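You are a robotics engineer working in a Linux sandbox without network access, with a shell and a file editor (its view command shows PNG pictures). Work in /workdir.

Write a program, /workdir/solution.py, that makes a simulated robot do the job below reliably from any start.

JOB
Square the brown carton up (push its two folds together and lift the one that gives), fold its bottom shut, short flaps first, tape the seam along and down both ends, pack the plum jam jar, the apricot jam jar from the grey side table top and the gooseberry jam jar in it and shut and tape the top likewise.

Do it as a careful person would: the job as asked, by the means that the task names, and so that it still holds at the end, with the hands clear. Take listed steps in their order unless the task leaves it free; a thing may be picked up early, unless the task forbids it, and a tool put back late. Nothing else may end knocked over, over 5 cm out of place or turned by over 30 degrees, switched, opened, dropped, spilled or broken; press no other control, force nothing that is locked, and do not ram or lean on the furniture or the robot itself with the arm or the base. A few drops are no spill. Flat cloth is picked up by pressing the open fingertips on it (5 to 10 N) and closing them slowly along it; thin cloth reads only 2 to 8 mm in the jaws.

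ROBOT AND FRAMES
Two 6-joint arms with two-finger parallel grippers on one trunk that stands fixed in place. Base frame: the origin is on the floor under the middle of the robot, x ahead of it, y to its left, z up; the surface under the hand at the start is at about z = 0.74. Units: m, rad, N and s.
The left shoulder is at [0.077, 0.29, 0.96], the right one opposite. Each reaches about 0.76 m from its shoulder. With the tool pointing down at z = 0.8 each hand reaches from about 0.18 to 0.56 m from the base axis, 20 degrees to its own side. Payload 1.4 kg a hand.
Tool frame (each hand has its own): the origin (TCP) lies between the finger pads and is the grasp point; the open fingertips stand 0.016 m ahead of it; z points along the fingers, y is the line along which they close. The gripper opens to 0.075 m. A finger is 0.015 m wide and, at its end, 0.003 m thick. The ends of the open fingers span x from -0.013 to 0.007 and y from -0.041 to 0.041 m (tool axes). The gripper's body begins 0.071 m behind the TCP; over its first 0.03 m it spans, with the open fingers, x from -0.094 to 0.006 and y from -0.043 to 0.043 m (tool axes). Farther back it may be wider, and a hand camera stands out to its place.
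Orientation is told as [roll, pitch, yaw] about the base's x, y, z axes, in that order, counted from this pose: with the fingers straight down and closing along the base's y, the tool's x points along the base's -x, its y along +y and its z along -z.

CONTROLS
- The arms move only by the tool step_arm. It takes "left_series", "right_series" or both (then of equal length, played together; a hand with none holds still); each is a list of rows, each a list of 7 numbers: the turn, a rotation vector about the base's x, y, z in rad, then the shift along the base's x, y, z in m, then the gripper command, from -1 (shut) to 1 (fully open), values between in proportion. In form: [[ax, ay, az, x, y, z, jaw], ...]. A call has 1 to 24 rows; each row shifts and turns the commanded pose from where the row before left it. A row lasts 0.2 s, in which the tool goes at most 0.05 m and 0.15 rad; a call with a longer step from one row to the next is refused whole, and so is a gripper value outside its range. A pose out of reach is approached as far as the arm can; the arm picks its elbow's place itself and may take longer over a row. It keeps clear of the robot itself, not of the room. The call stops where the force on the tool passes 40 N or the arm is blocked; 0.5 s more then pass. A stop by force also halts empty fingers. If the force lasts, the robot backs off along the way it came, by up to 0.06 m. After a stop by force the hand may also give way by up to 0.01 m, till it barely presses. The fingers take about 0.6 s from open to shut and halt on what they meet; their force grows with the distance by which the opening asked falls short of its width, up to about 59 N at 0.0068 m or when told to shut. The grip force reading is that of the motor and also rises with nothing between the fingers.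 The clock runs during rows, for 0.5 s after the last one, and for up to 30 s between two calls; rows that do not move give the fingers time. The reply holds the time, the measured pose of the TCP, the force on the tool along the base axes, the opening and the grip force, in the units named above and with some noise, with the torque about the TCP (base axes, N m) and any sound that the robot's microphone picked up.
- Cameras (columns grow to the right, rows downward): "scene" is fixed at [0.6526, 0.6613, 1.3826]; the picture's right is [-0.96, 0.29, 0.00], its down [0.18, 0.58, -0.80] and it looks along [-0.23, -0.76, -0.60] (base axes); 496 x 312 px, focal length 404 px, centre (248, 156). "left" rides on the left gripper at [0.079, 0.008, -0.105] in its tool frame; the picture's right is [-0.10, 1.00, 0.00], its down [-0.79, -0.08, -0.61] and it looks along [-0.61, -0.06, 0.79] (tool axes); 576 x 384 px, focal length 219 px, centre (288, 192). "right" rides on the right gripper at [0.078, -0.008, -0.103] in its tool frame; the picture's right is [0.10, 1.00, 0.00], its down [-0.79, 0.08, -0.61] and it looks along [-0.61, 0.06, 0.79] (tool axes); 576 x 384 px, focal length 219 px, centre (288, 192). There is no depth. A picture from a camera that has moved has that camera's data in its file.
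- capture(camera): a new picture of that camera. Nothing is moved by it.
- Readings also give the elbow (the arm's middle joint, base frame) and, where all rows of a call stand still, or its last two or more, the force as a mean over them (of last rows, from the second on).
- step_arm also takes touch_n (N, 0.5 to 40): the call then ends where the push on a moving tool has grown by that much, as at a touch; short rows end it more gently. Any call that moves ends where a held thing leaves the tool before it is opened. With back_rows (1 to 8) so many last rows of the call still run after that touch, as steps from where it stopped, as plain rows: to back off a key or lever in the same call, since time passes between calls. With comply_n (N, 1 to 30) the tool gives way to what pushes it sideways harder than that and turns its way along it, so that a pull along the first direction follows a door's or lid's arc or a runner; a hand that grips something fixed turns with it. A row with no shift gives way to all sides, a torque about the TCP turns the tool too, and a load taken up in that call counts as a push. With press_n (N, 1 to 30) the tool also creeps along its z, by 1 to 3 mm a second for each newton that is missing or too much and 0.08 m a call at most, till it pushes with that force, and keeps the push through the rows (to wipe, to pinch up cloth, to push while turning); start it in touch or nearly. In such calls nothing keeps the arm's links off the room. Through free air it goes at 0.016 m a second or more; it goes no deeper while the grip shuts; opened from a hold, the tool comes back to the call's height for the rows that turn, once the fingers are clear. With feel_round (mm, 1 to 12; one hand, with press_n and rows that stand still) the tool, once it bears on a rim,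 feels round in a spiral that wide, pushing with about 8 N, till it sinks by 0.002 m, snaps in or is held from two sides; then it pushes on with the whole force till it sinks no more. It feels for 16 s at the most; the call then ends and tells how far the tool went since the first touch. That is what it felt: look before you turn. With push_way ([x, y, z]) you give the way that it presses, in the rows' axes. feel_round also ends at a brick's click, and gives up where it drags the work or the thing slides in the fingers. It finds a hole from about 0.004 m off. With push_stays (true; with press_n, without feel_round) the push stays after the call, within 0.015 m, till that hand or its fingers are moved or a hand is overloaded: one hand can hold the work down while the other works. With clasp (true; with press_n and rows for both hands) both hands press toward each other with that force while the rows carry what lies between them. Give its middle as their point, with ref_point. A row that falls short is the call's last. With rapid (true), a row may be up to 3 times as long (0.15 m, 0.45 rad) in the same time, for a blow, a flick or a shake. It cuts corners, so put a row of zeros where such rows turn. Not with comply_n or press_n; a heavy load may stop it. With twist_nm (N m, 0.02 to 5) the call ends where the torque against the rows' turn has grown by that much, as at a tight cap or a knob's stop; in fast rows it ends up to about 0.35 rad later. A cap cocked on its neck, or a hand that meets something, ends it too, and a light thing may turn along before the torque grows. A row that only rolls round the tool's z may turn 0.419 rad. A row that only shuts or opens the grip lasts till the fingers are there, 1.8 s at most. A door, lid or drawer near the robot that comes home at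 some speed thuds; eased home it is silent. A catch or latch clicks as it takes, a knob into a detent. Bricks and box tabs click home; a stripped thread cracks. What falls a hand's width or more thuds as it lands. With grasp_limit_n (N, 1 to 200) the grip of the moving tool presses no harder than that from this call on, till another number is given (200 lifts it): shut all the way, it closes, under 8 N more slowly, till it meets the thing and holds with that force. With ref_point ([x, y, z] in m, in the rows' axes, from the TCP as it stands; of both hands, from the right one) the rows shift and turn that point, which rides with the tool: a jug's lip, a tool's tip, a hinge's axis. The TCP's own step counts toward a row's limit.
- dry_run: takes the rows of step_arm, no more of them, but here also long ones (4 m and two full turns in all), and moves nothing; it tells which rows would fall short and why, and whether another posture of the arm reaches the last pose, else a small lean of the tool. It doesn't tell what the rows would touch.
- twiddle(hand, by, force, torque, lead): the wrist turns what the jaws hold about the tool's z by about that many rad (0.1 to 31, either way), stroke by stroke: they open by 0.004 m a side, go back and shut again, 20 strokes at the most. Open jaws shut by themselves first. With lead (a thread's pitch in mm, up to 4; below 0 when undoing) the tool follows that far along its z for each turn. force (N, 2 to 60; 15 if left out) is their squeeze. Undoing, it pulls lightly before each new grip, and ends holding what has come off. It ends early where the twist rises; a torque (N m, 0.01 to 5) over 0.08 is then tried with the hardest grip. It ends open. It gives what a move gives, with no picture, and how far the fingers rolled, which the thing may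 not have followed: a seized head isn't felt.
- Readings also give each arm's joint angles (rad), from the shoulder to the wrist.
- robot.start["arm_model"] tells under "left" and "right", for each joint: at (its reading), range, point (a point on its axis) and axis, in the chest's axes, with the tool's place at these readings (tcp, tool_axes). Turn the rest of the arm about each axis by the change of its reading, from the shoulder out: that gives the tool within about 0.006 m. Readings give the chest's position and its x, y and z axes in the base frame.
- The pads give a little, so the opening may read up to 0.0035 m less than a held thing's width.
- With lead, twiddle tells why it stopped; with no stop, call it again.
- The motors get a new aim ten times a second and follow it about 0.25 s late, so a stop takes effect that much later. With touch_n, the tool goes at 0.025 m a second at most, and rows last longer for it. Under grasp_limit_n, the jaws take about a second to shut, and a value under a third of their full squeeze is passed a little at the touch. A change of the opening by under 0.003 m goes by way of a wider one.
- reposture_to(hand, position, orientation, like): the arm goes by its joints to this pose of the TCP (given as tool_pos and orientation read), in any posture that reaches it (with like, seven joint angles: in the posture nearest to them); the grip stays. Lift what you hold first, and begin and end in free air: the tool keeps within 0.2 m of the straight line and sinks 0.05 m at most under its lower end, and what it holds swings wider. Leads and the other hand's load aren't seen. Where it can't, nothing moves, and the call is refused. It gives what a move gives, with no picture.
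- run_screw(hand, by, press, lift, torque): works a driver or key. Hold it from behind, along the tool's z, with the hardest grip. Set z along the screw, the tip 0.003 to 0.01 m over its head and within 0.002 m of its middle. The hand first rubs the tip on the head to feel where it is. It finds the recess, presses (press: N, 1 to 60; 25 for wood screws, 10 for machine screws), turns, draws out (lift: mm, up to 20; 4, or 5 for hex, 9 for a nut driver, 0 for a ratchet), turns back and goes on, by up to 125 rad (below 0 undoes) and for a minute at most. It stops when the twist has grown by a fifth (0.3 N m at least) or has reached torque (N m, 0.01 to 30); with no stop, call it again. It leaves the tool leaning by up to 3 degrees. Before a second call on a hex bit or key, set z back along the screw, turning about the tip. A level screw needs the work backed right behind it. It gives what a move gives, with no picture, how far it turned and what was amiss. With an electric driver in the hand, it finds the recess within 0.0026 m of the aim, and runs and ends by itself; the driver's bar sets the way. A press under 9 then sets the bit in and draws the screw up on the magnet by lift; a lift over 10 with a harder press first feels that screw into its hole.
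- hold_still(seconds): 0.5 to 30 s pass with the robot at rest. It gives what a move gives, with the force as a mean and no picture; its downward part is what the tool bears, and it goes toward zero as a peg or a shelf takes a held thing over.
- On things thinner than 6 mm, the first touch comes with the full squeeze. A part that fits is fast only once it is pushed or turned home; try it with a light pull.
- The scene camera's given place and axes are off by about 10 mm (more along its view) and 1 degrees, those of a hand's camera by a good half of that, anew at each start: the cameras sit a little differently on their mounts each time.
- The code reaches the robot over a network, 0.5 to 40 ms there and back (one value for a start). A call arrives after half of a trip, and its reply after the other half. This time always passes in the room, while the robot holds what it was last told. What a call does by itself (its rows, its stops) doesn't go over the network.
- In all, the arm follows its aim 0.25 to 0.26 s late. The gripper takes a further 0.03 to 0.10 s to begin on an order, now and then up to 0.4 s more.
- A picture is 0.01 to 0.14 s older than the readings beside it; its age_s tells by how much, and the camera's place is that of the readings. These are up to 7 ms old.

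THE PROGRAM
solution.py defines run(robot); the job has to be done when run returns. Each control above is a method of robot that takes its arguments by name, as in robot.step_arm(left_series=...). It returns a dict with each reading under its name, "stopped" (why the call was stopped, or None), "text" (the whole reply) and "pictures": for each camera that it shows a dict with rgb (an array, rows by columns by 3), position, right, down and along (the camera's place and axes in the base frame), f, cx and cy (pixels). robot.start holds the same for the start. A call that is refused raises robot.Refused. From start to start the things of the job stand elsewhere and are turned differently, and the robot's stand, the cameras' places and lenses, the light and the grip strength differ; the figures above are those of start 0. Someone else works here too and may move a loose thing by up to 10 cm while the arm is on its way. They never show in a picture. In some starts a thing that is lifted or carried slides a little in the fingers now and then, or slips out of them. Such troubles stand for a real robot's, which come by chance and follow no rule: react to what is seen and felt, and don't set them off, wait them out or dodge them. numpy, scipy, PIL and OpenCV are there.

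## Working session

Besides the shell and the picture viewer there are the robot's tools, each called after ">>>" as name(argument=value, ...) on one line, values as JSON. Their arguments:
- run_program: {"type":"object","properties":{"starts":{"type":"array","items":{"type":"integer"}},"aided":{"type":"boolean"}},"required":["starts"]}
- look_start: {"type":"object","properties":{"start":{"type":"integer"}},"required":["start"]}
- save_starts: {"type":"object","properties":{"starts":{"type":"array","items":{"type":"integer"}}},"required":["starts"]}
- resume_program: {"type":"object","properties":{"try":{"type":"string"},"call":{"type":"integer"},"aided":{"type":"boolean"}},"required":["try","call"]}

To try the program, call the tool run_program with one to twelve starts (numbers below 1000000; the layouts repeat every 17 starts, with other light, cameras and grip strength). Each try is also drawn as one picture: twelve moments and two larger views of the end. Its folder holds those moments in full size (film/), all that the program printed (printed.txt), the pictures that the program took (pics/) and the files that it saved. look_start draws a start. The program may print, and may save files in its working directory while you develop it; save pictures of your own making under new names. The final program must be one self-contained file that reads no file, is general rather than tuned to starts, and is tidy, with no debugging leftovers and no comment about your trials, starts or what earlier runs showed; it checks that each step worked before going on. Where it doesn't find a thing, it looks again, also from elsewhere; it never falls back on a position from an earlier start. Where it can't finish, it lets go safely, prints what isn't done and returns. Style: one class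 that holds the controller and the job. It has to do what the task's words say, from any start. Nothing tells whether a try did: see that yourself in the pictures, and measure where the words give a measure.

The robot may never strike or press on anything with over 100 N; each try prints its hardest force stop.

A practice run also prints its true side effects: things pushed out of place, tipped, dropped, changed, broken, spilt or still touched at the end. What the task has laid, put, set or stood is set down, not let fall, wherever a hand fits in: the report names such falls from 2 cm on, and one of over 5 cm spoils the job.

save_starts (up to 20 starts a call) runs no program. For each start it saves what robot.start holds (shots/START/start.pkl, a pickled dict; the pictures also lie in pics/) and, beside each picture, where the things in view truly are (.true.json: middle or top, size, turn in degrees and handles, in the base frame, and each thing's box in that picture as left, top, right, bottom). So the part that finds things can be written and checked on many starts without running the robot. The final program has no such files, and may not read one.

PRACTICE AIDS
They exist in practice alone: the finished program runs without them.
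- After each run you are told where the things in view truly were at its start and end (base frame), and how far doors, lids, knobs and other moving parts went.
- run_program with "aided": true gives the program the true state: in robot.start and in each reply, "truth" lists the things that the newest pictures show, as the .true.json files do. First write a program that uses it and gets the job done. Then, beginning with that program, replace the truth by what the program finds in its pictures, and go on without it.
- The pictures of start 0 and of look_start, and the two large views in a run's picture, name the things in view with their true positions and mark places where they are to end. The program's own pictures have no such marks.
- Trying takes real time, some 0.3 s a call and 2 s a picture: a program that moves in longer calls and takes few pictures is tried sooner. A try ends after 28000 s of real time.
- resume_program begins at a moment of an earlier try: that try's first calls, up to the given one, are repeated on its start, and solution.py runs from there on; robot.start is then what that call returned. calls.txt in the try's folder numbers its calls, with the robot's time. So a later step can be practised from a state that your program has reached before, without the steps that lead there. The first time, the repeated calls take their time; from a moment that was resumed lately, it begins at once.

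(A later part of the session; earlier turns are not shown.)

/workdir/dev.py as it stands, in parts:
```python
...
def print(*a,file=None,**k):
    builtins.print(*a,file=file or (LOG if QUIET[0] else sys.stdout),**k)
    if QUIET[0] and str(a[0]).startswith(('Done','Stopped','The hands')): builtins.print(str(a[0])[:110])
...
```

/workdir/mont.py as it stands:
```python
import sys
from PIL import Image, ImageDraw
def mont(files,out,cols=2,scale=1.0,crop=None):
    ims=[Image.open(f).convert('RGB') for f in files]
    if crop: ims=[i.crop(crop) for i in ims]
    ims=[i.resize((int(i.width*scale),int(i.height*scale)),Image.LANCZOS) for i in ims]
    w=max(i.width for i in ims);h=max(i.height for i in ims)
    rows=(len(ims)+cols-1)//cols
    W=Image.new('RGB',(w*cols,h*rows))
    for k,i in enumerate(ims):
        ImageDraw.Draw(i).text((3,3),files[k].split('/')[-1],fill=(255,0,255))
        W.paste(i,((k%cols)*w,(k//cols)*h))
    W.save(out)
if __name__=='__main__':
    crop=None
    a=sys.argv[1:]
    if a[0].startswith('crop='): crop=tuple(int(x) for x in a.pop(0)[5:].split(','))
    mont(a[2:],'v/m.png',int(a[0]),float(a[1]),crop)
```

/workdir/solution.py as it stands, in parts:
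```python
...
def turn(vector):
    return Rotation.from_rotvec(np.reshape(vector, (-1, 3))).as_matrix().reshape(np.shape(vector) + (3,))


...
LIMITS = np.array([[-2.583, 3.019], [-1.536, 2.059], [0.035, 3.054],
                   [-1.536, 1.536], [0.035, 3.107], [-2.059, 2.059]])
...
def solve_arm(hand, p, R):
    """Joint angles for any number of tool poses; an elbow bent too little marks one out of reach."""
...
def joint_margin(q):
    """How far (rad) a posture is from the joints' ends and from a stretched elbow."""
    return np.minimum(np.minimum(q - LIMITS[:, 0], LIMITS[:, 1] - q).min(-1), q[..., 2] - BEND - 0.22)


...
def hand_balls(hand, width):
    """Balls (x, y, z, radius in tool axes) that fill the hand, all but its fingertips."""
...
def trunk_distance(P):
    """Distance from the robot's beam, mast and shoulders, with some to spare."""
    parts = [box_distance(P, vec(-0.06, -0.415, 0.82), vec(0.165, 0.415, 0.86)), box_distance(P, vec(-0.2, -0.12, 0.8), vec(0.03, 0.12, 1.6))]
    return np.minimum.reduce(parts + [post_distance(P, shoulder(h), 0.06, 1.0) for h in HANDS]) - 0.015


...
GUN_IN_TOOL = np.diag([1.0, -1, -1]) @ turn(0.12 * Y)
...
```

View /workdir/v/m.png

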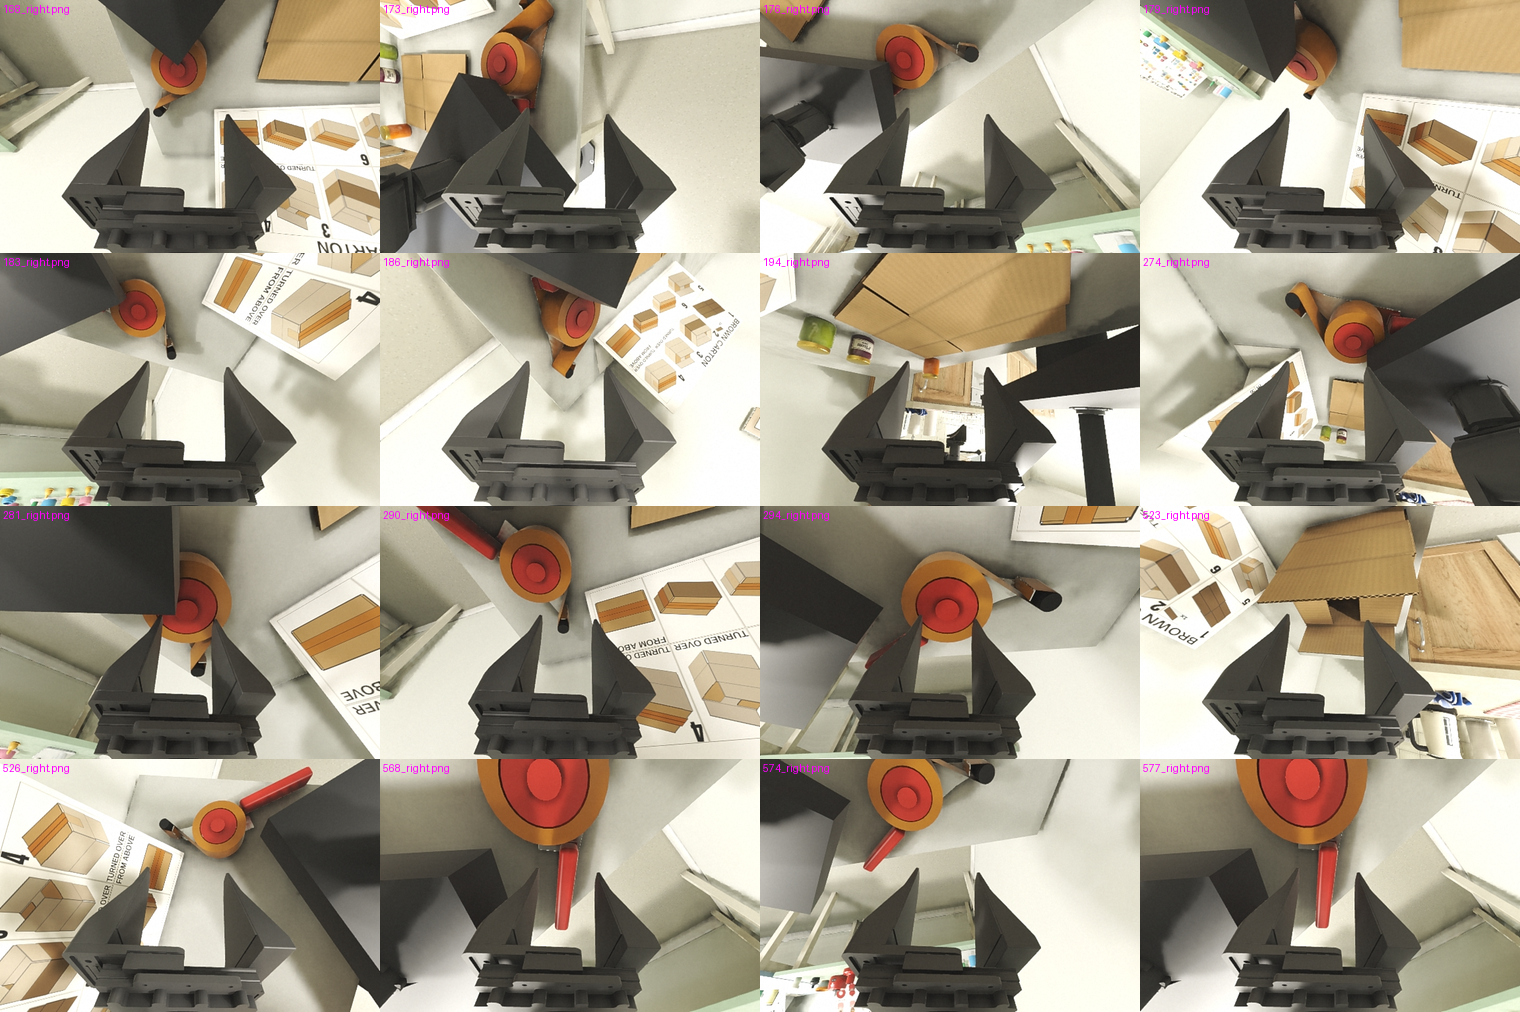

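```bash
cd /workdir; cat src/c_motion.py
```

```text
class Unfinished(Exception):
    """A step of the job could not be done."""


class Slipped(Unfinished):
    """A thing is not where the hand had it or went for it."""


class CartonPacker:
    """Squares, tapes, packs and shuts the carton with two soft arms, their cameras and a tape gun."""

    def __init__(self, robot):
        self.robot = robot
        self.reply = robot.start
        self.random = np.random.default_rng(0)
        self.errors = {h: ERROR_MEAN.copy() for h in HANDS}
        self.sent = {h: self.read_pose(h) for h in HANDS}
        self.aim = {h: self.joints(h) for h in HANDS}
        self.jaw = {h: 1.0 for h in HANDS}
        self.slack = {h: np.zeros(6) for h in HANDS}
        self.trim = {h: np.zeros(6) for h in HANDS}
        self.push = {h: np.zeros(3) for h in HANDS}
        self.held = {h: None for h in HANDS}
        self.mount, self.lens, self.heard, self.idle = {}, {}, set(), set()
        for h in HANDS:
            (p, R), view = self.read_pose(h), self.raw_view(robot.start, h)
            self.mount[h] = R.T @ (view['place'] - p), R.T @ view['axes']
            self.lens[h] = {key: view[key] for key in ('name', 'f', 'centre')}
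        self.obstacles, self.jars, self.packed, self.taped = {}, {}, set(), set()
        self.gun = self.leaflet = self.edge = self.strip = self.station = None
        self.origin, self.axes, self.opening, self.flaps, self.square = None, None, FLAT, {}, False

    # ------------------------------------------------------------ readings

    def read_pose(self, hand):
        R = Rotation.from_euler('xyz', self.reply[hand + '_orientation']).as_matrix() @ np.diag([-1.0, 1, -1])
        return np.array(self.reply[hand + '_tool_pos'], float), R

    def joints(self, hand):
        return solve_arm(hand, *self.read_pose(hand))

    def pose(self, hand):
        return true_pose(hand, self.joints(hand), self.errors[hand])

    def aimed(self, hand):
        return true_pose(hand, self.aim[hand], self.errors[hand])

    def posture(self, hand, p, R):
        return readings_for(hand, p, R, self.errors[hand])

    def width(self, hand):
        return self.reply[hand + '_width']

    def working_point(self, hand):
        return (self.held[hand] or {}).get('point', TIP)

    def load_torque(self, hand, q):
        held = self.held[hand]
        return joint_torque(hand, q, held['weight'] * UP, held['middle']) if held else np.zeros(6)

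    def lag(self, hand, point=None):
        """How far a point of the hand is from its aim."""
        (p, R), (goal, G), point = self.pose(hand), self.aimed(hand), self.working_point(hand) if point is None else point
        return goal + G @ point - p - R @ point

    def missing_push(self, hand):
        """The force with which the soft joints would make up for the fingertips' lag."""
        levers = np.array([joint_torque(hand, self.aim[hand], axis, TIP) for axis in np.eye(3)])
        return np.linalg.solve(levers / STIFFNESS @ levers.T + 0.001 * np.eye(3), self.lag(hand))

    def exerted(self, hand, point=None):
        """The force that the hand exerts at a point, from how far its joints give."""
        q, point = self.joints(hand), self.working_point(hand) if point is None else point
        give = solve_arm(hand, *self.sent[hand]) - q - self.slack[hand] * FRICTION - self.load_torque(hand, q) / STIFFNESS
        levers = np.array([joint_torque(hand, q, axis, point) for axis in np.eye(3)]).T
        noise = STIFFNESS * FRICTION
        return np.linalg.lstsq(levers / noise[:, None], give * STIFFNESS / noise, rcond=None)[0]

    # ------------------------------------------------------------ moving

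    def command(self, hand, q, push):
        """The pose to ask for so that the soft joints come to q, given friction, load and push."""
        torque = joint_torque(hand, q, push, self.working_point(hand)) + self.load_torque(hand, q)
        give = torque / STIFFNESS + self.slack[hand] * FRICTION + self.trim[hand]
        p, R = chain(hand, np.array([q, q + give]))[:2]
        q = q + give / max(1, np.linalg.norm(p[1] - p[0]) / 0.095, np.linalg.norm(rotvec(R[1] @ R[0].T)) / 0.31, *np.abs(give) / 0.18)
        return chain(hand, np.clip(q, LIMITS[:, 0] + 0.002, LIMITS[:, 1] - 0.002))[:2]

    def play(self, tracks, jaws=None, pushes=None):
        """Take the hands through postures, one a row, while their pushes change evenly to the given ones."""
        start, goals, count = dict(self.push), {h: [] for h in HANDS}, max(map(len, tracks.values()))
        self.jaw.update(jaws or {})
        self.push.update(pushes or {})
        for h in HANDS:
            for i, q in enumerate(tracks.get(h, [self.aim[h]] * count)):
                step, self.aim[h] = q - self.aim[h], q
                self.slack[h] = np.clip(self.slack[h] + step / 0.002, -1, 1)
                self.trim[h] = self.trim[h] * np.exp(-np.abs(step) / 0.15)
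                goals[h].append(self.command(h, q, start[h] + (self.push[h] - start[h]) * (i + 1) / count))
        try:
            self.send(goals)
        except Unfinished:
            for h in tracks:
                self.aim[h], self.slack[h], self.trim[h], self.push[h] = self.joints(h), np.zeros(6), np.zeros(6), np.zeros(3)
            raise

    def send(self, goals):
        """Ask for the poses in turn. The move goes on if a flap slips from between the fingers, or, more gently, if a press was too hard."""
        while goals['left']:
            rows, steps = {h: [] for h in HANDS}, 0
            while len(rows['left']) < 24 and steps < len(goals['left']):
                legs = {h: (rotvec(goals[h][steps][1] @ self.sent[h][1].T), goals[h][steps][0] - self.sent[h][0]) for h in HANDS}
                parts = int(max(max(np.linalg.norm(a) / 0.148, np.linalg.norm(d) / 0.049) for a, d in legs.values())) + 1
                for h, (a, d) in legs.items():
                    rows[h].append([float(x) for x in (*a / parts, *d / parts, self.jaw[h])])
                    self.sent[h] = self.sent[h][0] + d / parts, turn(a / parts) @ self.sent[h][1]
                steps += parts == 1
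            self.reply = self.robot.step_arm(left_series=rows['left'], right_series=rows['right'])
            self.heard.update(re.findall(r'\w+', ' '.join(re.findall(r'heard: (.*)', self.reply['text']))))
            why = self.reply['stopped'] or ('out of reach' if 'out of reach' in self.reply['text'] else None)
            if why:
                self.sent = {h: self.read_pose(h) for h in HANDS}
                if not self.reply['stopped'] and max(np.linalg.norm(goals[h][-1][0] - self.sent[h][0]) for h in HANDS) < 0.012:
                    return
                stop = re.search(r'row (\d+) \((\w+) hand\): the (held thing left|arm was blocked)', why)
                if not stop or ('blocked' in why and (np.linalg.norm(self.push[stop[2]]) < 8 or self.held[stop[2]])):
                    raise Unfinished(f'a move was cut short: {why}')
                hand, steps = stop[2], min(steps, int(stop[1])) - 1
                if self.held[hand]:
                    raise Slipped(f'the {self.let_go(hand)} slipped out of the fingers')
                if 'blocked' in why:
                    here, facing = self.sent[hand]
                    self.push[hand] = 0.75 * self.push[hand]
                    goals[hand] = [(p + 0.2 * (here - p), turn(0.2 * rotvec(facing @ R.T)) @ R) for p, R in goals[hand]]
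            goals = {h: poses[max(steps, 0):] for h, poses in goals.items()}

    def go(self, step=0.02, swing=0.1, jaws=None, pushes=None, rest=0, **paths):
        """Move one hand or both along straight pieces through their lists of poses (p, R)."""
        tracks = {h: [] for h in paths}
        now = {h: self.aimed(h) for h in paths}
        for poses in zip(*paths.values()):
            legs = {h: (p - now[h][0], rotvec(R @ now[h][1].T)) for h, (p, R) in zip(paths, poses)}
            count = int(max(max(np.linalg.norm(d) / step, np.linalg.norm(a) / swing) for d, a in legs.values())) + 1
            share = np.arange(1, count + 1)[:, None] / count
            for (h, (d, a)), pose in zip(legs.items(), poses):
                tracks[h] += list(self.posture(h, now[h][0] + share * d, turn(share * a) @ now[h][1]))
                now[h] = pose
        for h, track in tracks.items():
            if joint_margin(np.array(track)).min() < -0.05:
                raise Unfinished(f'the {h} arm does not reach that far')
            track += track[-1:] * rest
        self.play(tracks, jaws, pushes)

    def shift(self, hand, by, **options):
        p, R = self.aimed(hand)
        self.go(**{hand: [(p + by, R)]}, **options)

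    def stay(self, rows=1, jaws=None, pushes=None):
        hands = list({**(jaws or {}), **(pushes or {})}) or HANDS
        self.play({h: [self.aim[h]] * rows for h in hands}, jaws, pushes)

    def settle(self, *hands, within=0.001, tries=4):
        """Work off what the joints' friction leaves of the way."""
        for _ in range(tries):
            late = [h for h in hands if np.linalg.norm(self.pose(h)[0] - self.aimed(h)[0]) > within]
            if not late:
                return
            for h in late:
                miss = self.aim[h] - self.joints(h)
                way = np.where(np.abs(miss) > 0.001, np.sign(miss), 0)
                onward = way * self.slack[h] > 0.9
                self.trim[h] = np.clip(self.trim[h] + np.where(onward, miss, 0.3 * miss), -0.05, 0.05)
                self.slack[h] = np.where(way == 0, self.slack[h], way)
            self.play({h: [self.aim[h]] for h in late})

    def take_up(self, hand, name, weight, middle, point, balls):
        """Count a gripped thing as part of the hand; its middle, working point and balls are given in tool axes."""
        self.held[hand] = {'name': name, 'weight': weight, 'middle': middle, 'point': point, 'balls': np.reshape(balls, (-1, 4)),
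                           'rest': self.aimed(hand), 'obstacle': self.obstacles.pop(name, None)}

    def let_go(self, hand):
        """Count a held thing as back where it was taken. Returns its name."""
        held, self.held[hand] = self.held[hand], None
        if held['obstacle']:
            self.obstacles[held['name']] = held['obstacle']
        return held['name']

    def release(self, hand, width):
        self.let_go(hand)
        self.stay(2, jaws={hand: -1.0})
        self.stay(4, jaws={hand: jaw_for(width)})

    def put_back(self, hand):
        p, R = self.held[hand]['rest']
        self.travel(hand, p + 0.05 * UP, R)
        self.go(**{hand: [(p + 0.001 * UP, R)]}, step=0.006)
        self.release(hand, min(self.width(hand) + 0.032, 0.075))
        self.shift(hand, 0.06 * UP)

    def withdraw(self, hand):
        """Let go of what is pinched and draw the hand out of the thick of things."""
        if not self.held[hand] and 0.001 < self.width(hand) < 0.056:
            self.stay(4, jaws={hand: jaw_for(min(self.width(hand) + 0.03, 0.075))})
        p, R = self.aimed(hand)
        ways = np.array([back * -R[:, 2] + up * UP for back, up in product((0, 0.02, 0.04), (0.005, 0.025, 0.045))])
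        q = self.posture(hand, p + ways[:, None] * vec(0.5, 1)[:, None], np.broadcast_to(R, (len(ways), 2, 3, 3)))
        score = np.minimum(self.room(hand, q), 0.03).sum(1) + 0.1 * np.linalg.norm(ways, axis=1) - (joint_margin(q).min(1) < 0)
        if score.max() > -0.5:
            self.shift(hand, ways[score.argmax()], step=0.008)

    # ------------------------------------------------------------ keeping clear

    def balls(self, hand, q, width=None):
        """Centres and radii of balls round the forearm, the hand and what it holds."""
        width = self.width(hand) if width is None else width
        p, R = true_pose(hand, q, self.errors[hand])
        points = chain(hand, q + self.errors[hand][:6])[2]
        shape = hand_balls(hand, width)
        shape = np.vstack([[(-0.003, s * (width / 2 + 0.002), 0.007, 0.009) for s in (-1, 1)], shape])
        if self.held[hand]:
            shape = np.vstack([shape, self.held[hand]['balls']])
        elbow, knuckle, wrist = (points[..., i, None, :] for i in (2, 3, 4))
        arm = [elbow + np.linspace(0, 1, 6)[:, None] * (knuckle - elbow), (knuckle + wrist) / 2]
        centres = np.concatenate([p[..., None, :] + shape[:, :3] @ np.swapaxes(R, -1, -2)] + arm, -2)
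        return centres, np.r_[shape[:, 3], [0.04] * 6, 0.045]

    def carton_distance(self, P, flaps=None):
        Q, panels = (P - self.origin) @ self.axes, carton_panels(self.opening, {**self.flaps, **(flaps or {})})
        return np.minimum.reduce([box_distance((Q - origin) @ axes, low, high) for origin, axes, low, high in panels.values()])

    def robot_distance(self, P, hand):
        """Distance from the trunk and from one arm."""
        centres, sizes = self.balls(hand, self.aim[hand])
        square = np.sum(P * P, -1)[..., None] - 2 * P @ centres.T + np.sum(centres ** 2, -1)
        return np.minimum(trunk_distance(P) + 0.01, (np.sqrt(np.maximum(square, 0)) - sizes).min(-1) - 0.01)

    def gaps(self, hand, q, width=None, ignore=(), other=None, tips=True, flaps=None):
        """The free room round the arm at each posture, by obstacle. The other arm and the flaps may be given as they will be."""
        P, radii = self.balls(hand, q, width)
        if not tips:
            P, radii = P[..., 2:, :], radii[2:]
        room = {'table': P[..., 2] - TABLE, 'trunk': trunk_distance(P)}
        room.update({name: distance(P) for name, distance in self.obstacles.items() if name not in ignore})
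        if self.origin is not None and 'carton' not in ignore:
            room['carton'] = self.carton_distance(P, flaps)
        if 'arm' not in ignore:
            centres, sizes = self.balls(OTHER[hand], self.aim[OTHER[hand]] if other is None else other)
            square = np.sum(P * P, -1)[..., None] - 2 * P @ np.swapaxes(centres, -1, -2) + np.sum(centres ** 2, -1)[..., None, :]
            sizes = sizes + 0.025 * (sizes > 0.039)
            room['arm'] = (np.sqrt(np.maximum(square, 0)) - sizes).min(-1) - 0.008 - 0.025 * (radii > 0.039)
        return {name: (distance - radii).min(-1) for name, distance in room.items()}

    def room(self, hand, q, **options):
        return np.minimum.reduce(list(self.gaps(hand, q, **options).values()))

    def route(self, hand, goal, width, ignore=()):
        """Postures that lead to the goal through free air, or None. Two trees of ways grow till they meet."""
        start = self.aim[hand]
        ends = self.gaps(hand, np.array([start, goal]), width, ignore)

        def advance(a, b, wanted):
            q = np.linspace(a, b, int(np.abs(b - a).max() / 0.04) + 2)
            near = [np.abs(q - end).max(1) * 2 * wanted - 0.002 for end in (start, goal)]
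            free = np.all([gap >= np.minimum(wanted * BERTH.get(name, 1), np.minimum(ends[name][0] + near[0], ends[name][1] + near[1]))
                           for name, gap in self.gaps(hand, q, width, ignore).items()], 0)
            return b if free.all() else q[max(free.argmin() - 2, 0)]

        def grow(tree, target, wanted):
            way = min(tree, key=lambda way: np.abs(way[-1] - target).max())
            reached = advance(way[-1], target, wanted)
            if np.abs(reached - way[-1]).max() > 0.05:
                tree.append(way + [reached])
            return way + [reached]

        def shorten(way, wanted):
            way = way[:1] + [q for a, b in zip(way, way[1:]) for q in np.linspace(a, b, int(np.abs(b - a).max() / 0.2) + 2)[1:]]
            stops = [0]
            while stops[-1] < len(way) - 1:
                stops.append(next(k for k in range(len(way) - 1, stops[-1], -1)
                                  if k == stops[-1] + 1 or advance(way[stops[-1]], way[k], wanted) is way[k]))
            return [way[k] for k in stops]

        trees, target = [[[start]], [[goal]]], start
        for attempt in range(3000):
            side, wanted, spread = attempt % 2, 0.025 if attempt < 200 else 0.012 if attempt < 1000 else 0.006, self.random.uniform(0.1, 0.7)
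            if attempt:
                base = trees[side][self.random.integers(len(trees[side]))][-1]
                target = base + self.random.uniform(0, 0.5) * ((goal, start)[side] - base)
                p = true_pose(hand, target, self.errors[hand])[0] + spread * (self.random.normal(size=3) * 0.12 + 0.2 * UP)
                target = self.posture(hand, p, true_pose(hand, target + 0.4 * spread * self.random.normal(size=6), self.errors[hand])[1])
                if joint_margin(target) < 0.03 or p[2] > 1.1:
                    continue
            out = grow(trees[side], target, wanted)
            back = grow(trees[1 - side], out[-1], wanted)
            if back[-1] is out[-1]:
                way = (out + back[-2::-1])[::1 - 2 * side]
                for _ in range(4 if attempt else 0):
                    way = shorten(way, wanted)[::-1]
                return way[1:]
        return None

    def travel(self, hand, p, R, jaw=None, ignore=()):
        """Bring a hand to a pose through free air. The other hand makes way if it is idle."""
        jaw, goal = self.jaw[hand] if jaw is None else jaw, self.posture(hand, p, R)
        self.idle.discard(hand)
        if OTHER[hand] in self.idle and self.gaps(hand, goal, 0.075)['arm'] < 0.025:
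            self.park(OTHER[hand])
        if jaw < self.jaw[hand] - 0.6:
            self.stay(2, jaws={hand: jaw})
        width = self.width(hand) if self.held[hand] else max(self.width(hand), (jaw + 1) * 0.0375)
        stops = self.route(hand, goal, width, ignore)
        if stops is None and OTHER[hand] in self.idle:
            self.park(OTHER[hand])
            stops = self.route(hand, goal, width, ignore)
        if stops is None:
            raise Unfinished(f'the {hand} arm finds no free way')
        track, pace = [], 0.07 if self.held[hand] else 0.1
        for a, b in zip([self.aim[hand]] + stops, stops):
            track += list(np.linspace(a, b, int(np.abs(b - a).max() / pace) + 2)[1:])
        if len(track) > 2:
            track[-1:] = [0.35 * track[-2] + 0.65 * track[-1], 0.1 * track[-2] + 0.9 * track[-1], track[-1]]
        self.play({hand: track}, {hand: jaw})

    def best(self, hand, p, R, cost, width=0.0, enough=0.02, **options):
        """Of candidates (rows), each a series of poses (columns), the one with most reach and room at least cost:
        its score and its number, which is None if there is none."""
        q = self.posture(hand, p, np.broadcast_to(R, p.shape + (3,)))
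        margin = joint_margin(q).min(1)
        score = 2 * np.minimum(margin, 0.3) - cost
        order = [i for i in np.argsort(-score) if margin[i] > 0.03]
        best = (-np.inf, None)
        for first in range(0, len(order), 100):
            batch = np.array(order[first:first + 100])
            if score[batch[0]] + 1 < best[0]:
                break
            room = self.room(hand, q[batch], width=width, **options).min(1)
            total = np.where(room > -0.003, score[batch] + np.where(room > 0, np.minimum(room / enough, 1), 500 * room - 1), -np.inf)
            best = max(best, (total.max(), batch[total.argmax()]), key=lambda b: b[0])
        return best

    def choose(self, what, *candidates, **options):
        i = self.best(*candidates, **options)[1]
        if i is None:
            raise Unfinished(f'{what} is out of reach')
        return i

    def park(self, hand):
        self.travel(hand, vec(0.27, -0.42 * SIDE[hand], 0.99), frame(-UP, x=-X))

    # ------------------------------------------------------------ looking

    @staticmethod
    def raw_view(reply, name):
        picture = reply['pictures'][name]
        left, _, right = np.linalg.svd(np.column_stack([picture[k] for k in ('right', 'down', 'along')]))
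        return {'name': name, 'rgb': np.asarray(picture['rgb']), 'place': np.array(picture['position'], float),
                'axes': left @ right, 'f': picture['f'], 'centre': vec(picture['cx'], picture['cy'])}

    def placed(self, view, errors):
        """The view with its camera where it truly is, given its arm's errors."""
        p, R = true_pose(view['name'], view['q'], errors)
        place, axes = self.mount[view['name']]
        return {**view, 'place': p + R @ (place + errors[6:9]), 'axes': R @ turn(errors[9:12]) @ axes,
                'f': view['lens'] * (1 + errors[22])}

    def look(self, name):
        if name in HANDS:
            self.play({name: [self.aim[name]]})
        view = coloured(self.raw_view(self.robot.capture(camera=name), name))
        if name not in HANDS:
            return self.unmasked(view)
        place, axes = self.mount[name]
        R = view['axes'] @ axes.T
        view.update(q=solve_arm(name, view['place'] - R @ place, R), width=self.width(name), lens=view['f'])
        return self.unmasked(self.placed(view, self.errors[name]))

    def viewpoints(self, hand, target, distances, count=3000, steep=0.5):
        """Tool poses, in reach and in free air, from which the hand's camera has the target in its clear half."""
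        draw = self.random.uniform
        R = leaning(draw(-np.pi, np.pi, count), 1.4 * np.sqrt(draw(0, 1, count)), draw(-np.pi, np.pi, count))
        sight = spin(R, unit(np.stack([draw(-0.35, -0.15, count), draw(-0.3, 0.3, count), np.ones(count)], 1)))
        p = target - sight * draw(*distances, count)[:, None] - R @ self.mount[hand][0]
        q = self.posture(hand, p, R)
        good = np.nonzero((joint_margin(q) > 0.12) & (sight[:, 2] < -steep))[0][:count // 12]
        good = good[self.room(hand, q[good], width=0.075) > 0.03]
        return p[good], R[good], q[good]

    def flat_edges(self, view, origin, axes, reach):
        """Marks of the flat carton that show in a view: their numbers, where they show and their normals."""
        points, outward, slot = flat_marks()
        pixels, normals = edge_normals(view, origin + points @ axes.T, np.cross(UP, outward) @ axes.T, outward @ axes.T)
        found, drop = steepest_drop(view['warm'], pixels, normals, reach)
        inside, outside = sample(view['warm'], found - 2 * normals), sample(view['grey'], found + 3.5 * normals)
        good = in_sight(view, pixels) & (drop > 0.12 * inside) & (inside > 35) & np.where(slot, reach < 4, outside > 70)
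        return np.nonzero(good)[0], (found - 0.55 * normals)[good], normals[good]

    def calibrate(self, views, reaches=(24, 12, 6, 3, 2)):
        """Fit both arms' errors and the flat carton's place to views of the carton and of the fingertips."""
        points = flat_marks()[0]
        tips = {h: fingertip_pixels([v for v in views if v['name'] == h]) for h in HANDS}
        apexes = np.array([(0.006, -0.0391, 0.016), (0.006, 0.0391, 0.016)])
        mean, spread = np.r_[ERROR_MEAN, ERROR_MEAN, 0, 0, 0], np.r_[ERROR_SPREAD, ERROR_SPREAD, 0.03, 0.03, 0.1]

        def unpack(z):
            x = mean + z * spread
            return {'left': x[:23], 'right': x[23:46]}, self.origin + np.r_[x[46:48], 0], turn(x[48] * UP) @ self.axes

        def misses(z, marks):
            errors, origin, axes = unpack(z)
            return [np.sum((project(self.placed(v, errors[v['name']]), origin + points[i] @ axes.T) - at) * n, 1)
                    for v, (i, at, n) in zip(views, marks)]

        def residuals(z, marks, scale):
            errors, parts = unpack(z)[0], [z, 0.35 * softened(np.concatenate(misses(z, marks)), scale)]
            for h in HANDS:
                view = self.placed(next(v for v in views if v['name'] == h), errors[h])
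                p, R = true_pose(h, view['q'], errors[h])
                if tips[h] is not None:
                    parts.append((project(view, p + apexes @ R.T) - tips[h]).ravel() / 0.3)
            return np.concatenate(parts)

        z = np.zeros(len(mean))
        for reach in reaches:
            errors, origin, axes = unpack(z)
            marks = [self.flat_edges(self.placed(v, errors[v['name']]), origin, axes, reach) for v in views]
            z = least_squares(residuals, z, args=(marks, max(0.5, reach / 6)), max_nfev=6).x
        agreeing = [np.sum(np.abs(m) < 1) for m in misses(z, marks)]
        self.errors, self.origin, self.axes = unpack(z)
        return agreeing

    def survey(self, hand, count):
        """Views of the flat carton from postures as unlike as can be."""
        p, R, q = self.viewpoints(hand, self.origin - 0.07 * self.axes[:, 0], (0.22, 0.36), count=6000)
        taken = [self.aim[hand]]
        for _ in range(count):
            taken.append(q[np.linalg.norm((q[:, None] - taken) * (2, 2, 2, 1.5, 1.5, 0.7), axis=2).min(1).argmax()])
        views = []
        for goal in sorted(taken[1:], key=lambda g: g[5]):
            self.travel(hand, *true_pose(hand, goal, self.errors[hand]), jaw=1.0)
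            views.append(self.look(hand))
        return views

    def look_at(self, hand, points, earlier=(), facing=None):
        """A view of some points from a handy place that shows most of them, and not as the earlier views do."""
        target = points.mean(0)
        size = np.linalg.norm(points - target, axis=1).max()
        p, R, q = self.viewpoints(hand, target, (0.19 + 0.5 * size, 0.27 + size), count=6000)
        if not len(q):
            return self.look(hand)
        place = p + R @ self.mount[hand][0]
        view = {**self.lens[hand], 'place': place[:, None], 'axes': R @ self.mount[hand][1], 'width': self.width(hand)}
        lines = place[:, None] + np.linspace(0.1, 0.9, 7)[:, None, None, None] * (points - place[:, None])
        seen = in_sight(view, project(view, points)) & (self.robot_distance(lines, OTHER[hand]) > 0).all(0)
        score = seen.mean(1) - 0.08 * np.linalg.norm(q - self.aim[hand], axis=1)
        for other in earlier:
            score -= np.maximum(unit(place - target) @ unit(other['place'] - target) - 0.6, 0)
        if facing is not None:
            score += 3 * np.minimum(unit(place - target) @ facing, 0.5)
        self.travel(hand, p[score.argmax()], R[score.argmax()])
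        self.idle.add(hand)
        return self.look(hand)

    def drag(self, what, point, by, angle, force, width, pinch=False):
        """Slide a thing under two fingertips. If they pinch a knob on it, they can also turn it."""
        R = leaning(*grid(np.arange(-np.pi, np.pi, 0.15), (0.0, 0.25, 0.5), [0.0]))
        share = vec(0, 0, 0.5, 1, 1)[:, None]
        turns = turn(share * angle * UP) @ R[:, None]
        p = point + share * by + vec(0.035, 0, 0, 0, 0.035)[:, None] * UP - turns @ TIP
        plans = {h: self.best(h, p, turns, (10 if pinch else 3) * (1 + R[:, 2, 2]), width, tips=False, ignore=[what, 'arm']) for h in HANDS}
        hand = max(plans, key=lambda h: plans[h][0])
        if plans[hand][1] is None:
            raise Unfinished(f'the {what} is out of reach')
        path = list(zip(p[plans[hand][1]], turns[plans[hand][1]])); print('drag',what,hand,f(by,3),'%.2f'%angle,'score %.2f'%plans[hand][0])
        self.park(OTHER[hand])
        self.travel(hand, *path[0], jaw=jaw_for(width))
        (self.confirm_gun if pinch else self.confirm_carton)(hand)
        self.go(**{hand: path[1:2]}, step=0.006)
        self.stay(2, pushes={hand: -force * UP}); self.show(hand)
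        self.stay(6 if pinch else 2, jaws={hand: -1.0} if pinch else None, pushes={hand: force * (0.4 * unit(by) - UP)}); self.show(hand)
        self.go(**{hand: path[2:4]}, step=0.006, swing=0.04, rest=1); self.show(hand)
        self.stay(4 if pinch else 2, jaws={hand: jaw_for(width)}, pushes={hand: np.zeros(3)})
        self.go(**{hand: path[4:]}, step=0.012)
```

```bash
cd /workdir; cat src/a_geometry.py | sed -n '/^def shoulder/,$p'; cat runs/085_start49/pics/568_right.json
```

```text
def shoulder(hand):
    return vec(0.06, -0.3 * SIDE[hand], 0.96)


def chain(hand, q):
    """TCP, tool axes, a point on each joint's axis and the axes, for any number of postures."""
    side = SIDE[hand]
    a = [q[..., i, None] for i in range(6)]
    out = np.cos(side * a[0]) * X + np.sin(side * a[0]) * Y
    across = np.cos(side * a[0]) * Y - np.sin(side * a[0]) * X
    fore, pitch = a[1] + a[2] - BEND, a[1] + a[2] + a[3] - np.pi / 2
    ahead = np.cos(pitch) * out - np.sin(pitch) * UP
    under = -np.sin(pitch) * out - np.cos(pitch) * UP
    root = shoulder(hand) + 0.02 * out
    elbow = root + UPPER * (np.sin(a[1]) * out + np.cos(a[1]) * UP)
    knuckle = elbow + FORE * (np.sin(fore) * out + np.cos(fore) * UP)
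    wrist = knuckle + KNUCKLE * ahead
    z = np.sin(a[4]) * ahead + side * np.cos(a[4]) * across
    beside = np.sin(a[4]) * across - side * np.cos(a[4]) * ahead
    c, s = np.cos(side * a[5]), np.sin(side * a[5])
    R = np.stack([c * under + s * beside, c * beside - s * under, z], -1)
    points = np.stack([root - 0.02 * out, root, elbow, knuckle, wrist, wrist], -2)
    axes = np.stack([side * UP + 0 * out, across, across, across, side * under, side * z], -2)
    return wrist + R @ WRIST_TO_TCP, R, points, axes


def solve_arm(hand, p, R):
    """Joint angles for any number of tool poses; an elbow bent too little marks one out of reach."""
    side = SIDE[hand]
    w = p - R @ WRIST_TO_TCP - shoulder(hand)
    yaw = np.arctan2(w[..., 1], w[..., 0])
    c, s = np.cos(yaw)[..., None], np.sin(yaw)[..., None]
    out, across = c * X + s * Y, c * Y - s * X
    x, z = R[..., 0], R[..., 2]
    pitch = np.arctan2(-z[..., 2] + 0 * yaw, np.sum(z * out, -1))
    under = -np.sin(pitch)[..., None] * out - np.cos(pitch)[..., None] * UP
    roll = np.arctan2(np.sum(np.cross(under, x) * z, -1), np.sum(under * x, -1))
    r = np.hypot(w[..., 0], w[..., 1]) - 0.02 - KNUCKLE * np.cos(pitch)
    height = w[..., 2] + KNUCKLE * np.sin(pitch)
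    bend = np.arccos(np.clip((r * r + height ** 2 - UPPER ** 2 - FORE ** 2) / (2 * UPPER * FORE), -1, 1))
    lean = np.arctan2(r, height) - np.arctan2(FORE * np.sin(bend), UPPER + FORE * np.cos(bend))
    swing = np.arccos(np.clip(side * np.sum(z * across, -1), -1, 1))
    return np.stack([side * yaw, lean, bend + BEND, pitch + np.pi / 2 - lean - bend - BEND, swing, side * roll], -1)


def joint_margin(q):
    """How far (rad) a posture is from the joints' ends and from a stretched elbow."""
    return np.minimum(np.minimum(q - LIMITS[:, 0], LIMITS[:, 1] - q).min(-1), q[..., 2] - BEND - 0.22)


def eased(hand, p, R, by=0.25):
    """Upright tool axes tilted away from the shoulder, which the wrist needs when the hand is high."""
    return turn(by * R[..., 2, 2:] ** 4 * unit(np.cross(p - shoulder(hand), UP))) @ R


def joint_torque(hand, q, force, point):
    """Torques with which the joints exert a force at a point given in tool axes."""
    p, R, points, axes = chain(hand, q)
    lever = (p + spin(R, point))[..., None, :] - points
    return np.sum(np.cross(axes, lever) * np.asarray(force)[..., None, :], -1)


def weight_torque(hand, q):
    """Torques with which the joints bear the arm's own weight."""
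    p, R, points, axes = chain(hand, q)
    middles = [(points[..., i, :] + points[..., i + 1, :]) / 2 for i in (1, 2, 3, 4)] + [p + R @ vec(-0.035, 0, -0.1)]
    torque = np.zeros(q.shape)
    for i, (mass, middle) in enumerate(zip((1.2, 0.9, 0.45, 0.4, 0.6), middles)):
        lever = middle[..., None, :] - points[..., :i + 2, :]
        torque[..., :i + 2] += 9.81 * mass * np.cross(axes[..., :i + 2, :], lever)[..., 2]
    return torque


# An arm's errors: joint zeros, camera shift and turn, give under weight, base shift and turn, focal length.
ERROR_MEAN = np.r_[np.zeros(12), 0.001, 0.0015, 0.009, 0.0, np.zeros(7)]
ERROR_SPREAD = np.r_[[0.04] * 6, [0.007] * 3, [0.01] * 3, 0.001, 0.002, 0.006, 0.015, [0.005] * 3, [0.01] * 3, 0.01]


def true_pose(hand, q, errors):
    """Where the tool truly is when the joints read q."""
    p, R = chain(hand, q + errors[:6] - np.r_[0, errors[12:16], 0] * weight_torque(hand, q))[:2]
    base = turn(errors[19:22])
    return shoulder(hand) + errors[16:19] + (p - shoulder(hand)) @ base.T, base @ R


def readings_for(hand, p, R, errors):
    """What the joints read when the tool truly is at p, R."""
    base = turn(errors[19:22])
    q = solve_arm(hand, shoulder(hand) + (p - shoulder(hand) - errors[16:19]) @ base, base.T @ R) - errors[:6]
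    return q + np.r_[0, errors[12:16], 0] * weight_torque(hand, q)


def hand_balls(hand, width):
    """Balls (x, y, z, radius in tool axes) that fill the hand, all but its fingertips."""
    balls = []
    for s in (-1, 1):
        for x, z, r in ((-0.001, -0.02, 0.005), (-0.018, -0.02, 0.005), (-0.002, -0.04, 0.007), (-0.004, -0.06, 0.01),
                        (-0.033, -0.048, 0.009), (-0.058, -0.064, 0.009), (-0.082, -0.07, 0.009)):
            balls.append((x, s * (width / 2 + r), z, r))
        for x in (-0.005, -0.044, -0.083):
            balls.append((x, s * max(0.034, width / 2 + 0.012), -0.086, 0.013))
    balls += [(x, 0, -0.086, 0.014) for x in (-0.005, -0.083)]
    balls += [(-0.044, 0, z, 0.032) for z in (-0.105, -0.135, -0.166, -0.195, -0.218)]
    balls += [(0.079, -0.008 * SIDE[hand], -0.104, 0.02), (0.045, 0, -0.12, 0.01), (0.01, 0, -0.125, 0.01)]
    return np.array(balls)


def box_distance(P, low, high):
    d = np.maximum(low - P, P - high)
    return np.linalg.norm(np.maximum(d, 0), axis=-1) + np.minimum(d.max(-1), 0)


def post_distance(P, middle, radius, top):
    d = np.stack([np.linalg.norm(P[..., :2] - middle[:2], axis=-1) - radius, P[..., 2] - top], -1)
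    return np.linalg.norm(np.maximum(d, 0), axis=-1) + np.minimum(d.max(-1), 0)


def trunk_distance(P):
    """Distance from the robot's beam, mast and shoulders, with some to spare."""
    parts = [box_distance(P, vec(-0.06, -0.415, 0.82), vec(0.165, 0.415, 0.86)), box_distance(P, vec(-0.2, -0.12, 0.8), vec(0.03, 0.12, 1.6))]
    return np.minimum.reduce(parts + [post_distance(P, shoulder(h), 0.06, 1.0) for h in HANDS]) - 0.015
{"position": [0.2095, -0.5043, 0.9394], "right": [-0.0397, -0.9991, -0.0168], "down": [-0.8388, 0.0242, 0.544], "along": [-0.543, 0.0357, -0.839], "f": 218.9, "cx": 288.0, "cy": 192.0, "age_s": 0.05}
```

```bash
cd /workdir; cat > t51.py <<'EOF'
import numpy as np, importlib.util
sp=importlib.util.spec_from_file_location('s','solution.py'); s=importlib.util.module_from_spec(sp); sp.loader.exec_module(s)
np.set_printoptions(precision=3,suppress=True,linewidth=160)
print(s.LIMITS.T)
for name,m,a in (('49',(0.179,-0.5),-9),('43',(0.246,-0.548),2),('41',(0.16,-0.521),-14),('46',(0.121,-0.515),-14),('39',(0.059,-0.575),-28),('40',(0.106,-0.544),-14),('51',(0.23,-0.475),21),('38',(0.21,-0.491),-5),('52',(0.235,-0.523),3)):
    middle=np.r_[m,s.GUN_LEVEL]; axes=s.turn(np.radians(a)*s.UP)
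    p,R=middle+axes@s.GUN_GRIP, axes@s.GUN_IN_TOOL.T
    q=s.solve_arm('right',p,R)
    b=s.hand_balls('right',0.056); P=p+b[:,:3]@R.T
    out=[]
    for dz in (0.07,0.05,0.025,0): 
        d=s.trunk_distance(P+dz*s.UP)-b[:,3]; out.append((round(d.min(),3),int(d.argmin())))
    print(name,p,q,'%.2f'%s.joint_margin(q),out)
EOF
python t51.py; ls runs/085_start43/pics | grep png | sort -n | tr '\n' ' '; grep -rl "out of reach" runs/08*/printed.txt runs/07*/printed.txt 2>/dev/null | head -20
```

```text
[[-2.583 -1.536  0.035 -1.536  0.035 -2.059]
 [ 3.019  2.059  3.054  1.536  3.107  2.059]]
49 [ 0.135 -0.511  0.763] [-1.512  0.221  2.657  0.238  1.454  1.788] 0.27 [(np.float64(0.032), 6), (np.float64(0.023), 9), (np.float64(0.014), 9), (np.float64(0.014), 9)]
43 [ 0.205 -0.567  0.763] [-1.279  0.43   2.318  0.363  1.455  1.83 ] 0.23 [(np.float64(0.094), 4), (np.float64(0.091), 8), (np.float64(0.087), 8), (np.float64(0.086), 8)]
41 [ 0.115 -0.528  0.763] [-1.603  0.252  2.61   0.254  1.454  1.785] 0.27 [(np.float64(0.041), 6), (np.float64(0.031), 9), (np.float64(0.024), 9), (np.float64(0.024), 9)]
46 [ 0.076 -0.522  0.763] [-1.789  0.254  2.608  0.277  1.451  1.597] 0.45 [(np.float64(0.035), 6), (np.float64(0.026), 9), (np.float64(0.018), 9), (np.float64(0.018), 9)]
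39 [ 0.013 -0.571  0.763] [-1.973  0.384  2.397  0.35   1.451  1.658] 0.40 [(np.float64(0.063), 9), (np.float64(0.054), 9), (np.float64(0.049), 9), (np.float64(0.049), 9)]
40 [ 0.061 -0.551  0.763] [-1.823  0.338  2.474  0.331  1.451  1.563] 0.50 [(np.float64(0.061), 6), (np.float64(0.052), 9), (np.float64(0.047), 9), (np.float64(0.047), 9)]
51 [ 0.197 -0.507  0.763] [-1.244  0.336  2.477  0.333  1.451  1.531] 0.53 [(np.float64(0.042), 2), (np.float64(0.037), 3), (np.float64(0.033), 7), (np.float64(0.032), 7)]
38 [ 0.167 -0.505  0.763] [-1.358  0.227  2.648  0.231  1.456  1.873] 0.19 [(np.float64(0.029), 4), (np.float64(0.023), 9), (np.float64(0.014), 9), (np.float64(0.014), 9)]
52 [ 0.194 -0.543  0.763] [-1.292  0.366  2.428  0.321  1.454  1.799] 0.26 [(np.float64(0.071), 4), (np.float64(0.068), 3), (np.float64(0.063), 7), (np.float64(0.062), 7)]
000_left.png 000_right.png 000_scene.png 005_right.png 009_right.png 012_right.png 016_right.png 021_right.png 025_right.png 029_right.png 032_right.png 040_left.png 044_left.png 048_left.png 052_left.png 056_left.png 060_left.png 064_left.png 067_left.png 071_scene.png 074_right.png 078_left.png 081_left.png 085_left.png 091_right.png 098_right.png 108_right.png 114_right.png 131_right.png 135_right.png 151_right.png 154_right.png 165_left.png 203_left.png 206_right.png 212_left.png 225_left.png 228_right.png 232_left.png 255_left.png 259_right.png 280_left.png 283_right.png 302_left.png 305_right.png 308_right.png 312_right.png 344_right.png 347_right.png 350_right.png 356_right.png 361_right.png 402_left.png 405_right.png 411_right.png 423_left.png 426_right.png 430_right.png 441_left.png 444_right.png 448_right.png 461_right.png 465_right.png 482_left.png 485_left.png 488_right.png 492_left.png 495_left.png 509_left.png 515_right.png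 518_right.png 539_right.png 544_right.png 558_right.png 562_right.png 578_left.png 581_right.png 585_left.png 606_left.png 609_right.png 627_left.png 630_right.png 634_right.png 637_left.png 643_right.png 674_left.png 682_left.png 685_right.png 690_right.png 701_left.png 704_right.png 710_left.png 738_left.png 741_right.png 760_left.png 763_right.png 766_right.png 769_left.png 775_right.png 804_left.png 835_right.png 838_right.png 841_right.png 847_right.png 852_right.png 894_left.png 897_right.png 900_left.png 903_right.png runs/085_start43/printed.txt
runs/085_start44/printed.txt
runs/085_start49/printed.txt
runs/071_start0/printed.txt
runs/073_start10/printed.txt
runs/073_start5/printed.txt
runs/074_start1/printed.txt
runs/074_start13/printed.txt
runs/074_start16/printed.txt
runs/075_start0/printed.txt
runs/076_start13/printed.txt
runs/076_start16/printed.txt
runs/076_start2/printed.txt
runs/076_start5/printed.txt
runs/079_start23/printed.txt
runs/079_start25/printed.txt
runs/079_start28/printed.txt
```

```bash
cd /workdir; P=runs/085_start44/pics; python mont.py 4 0.66 $P/430_right.png $P/440_left.png $P/443_right.png $P/448_right.png $P/460_left.png $P/463_right.png $P/469_right.png $P/477_left.png $P/480_right.png $P/484_right.png $P/494_left.png runs/085_start44/film/10_796s.png
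```

```text
(no output)
```

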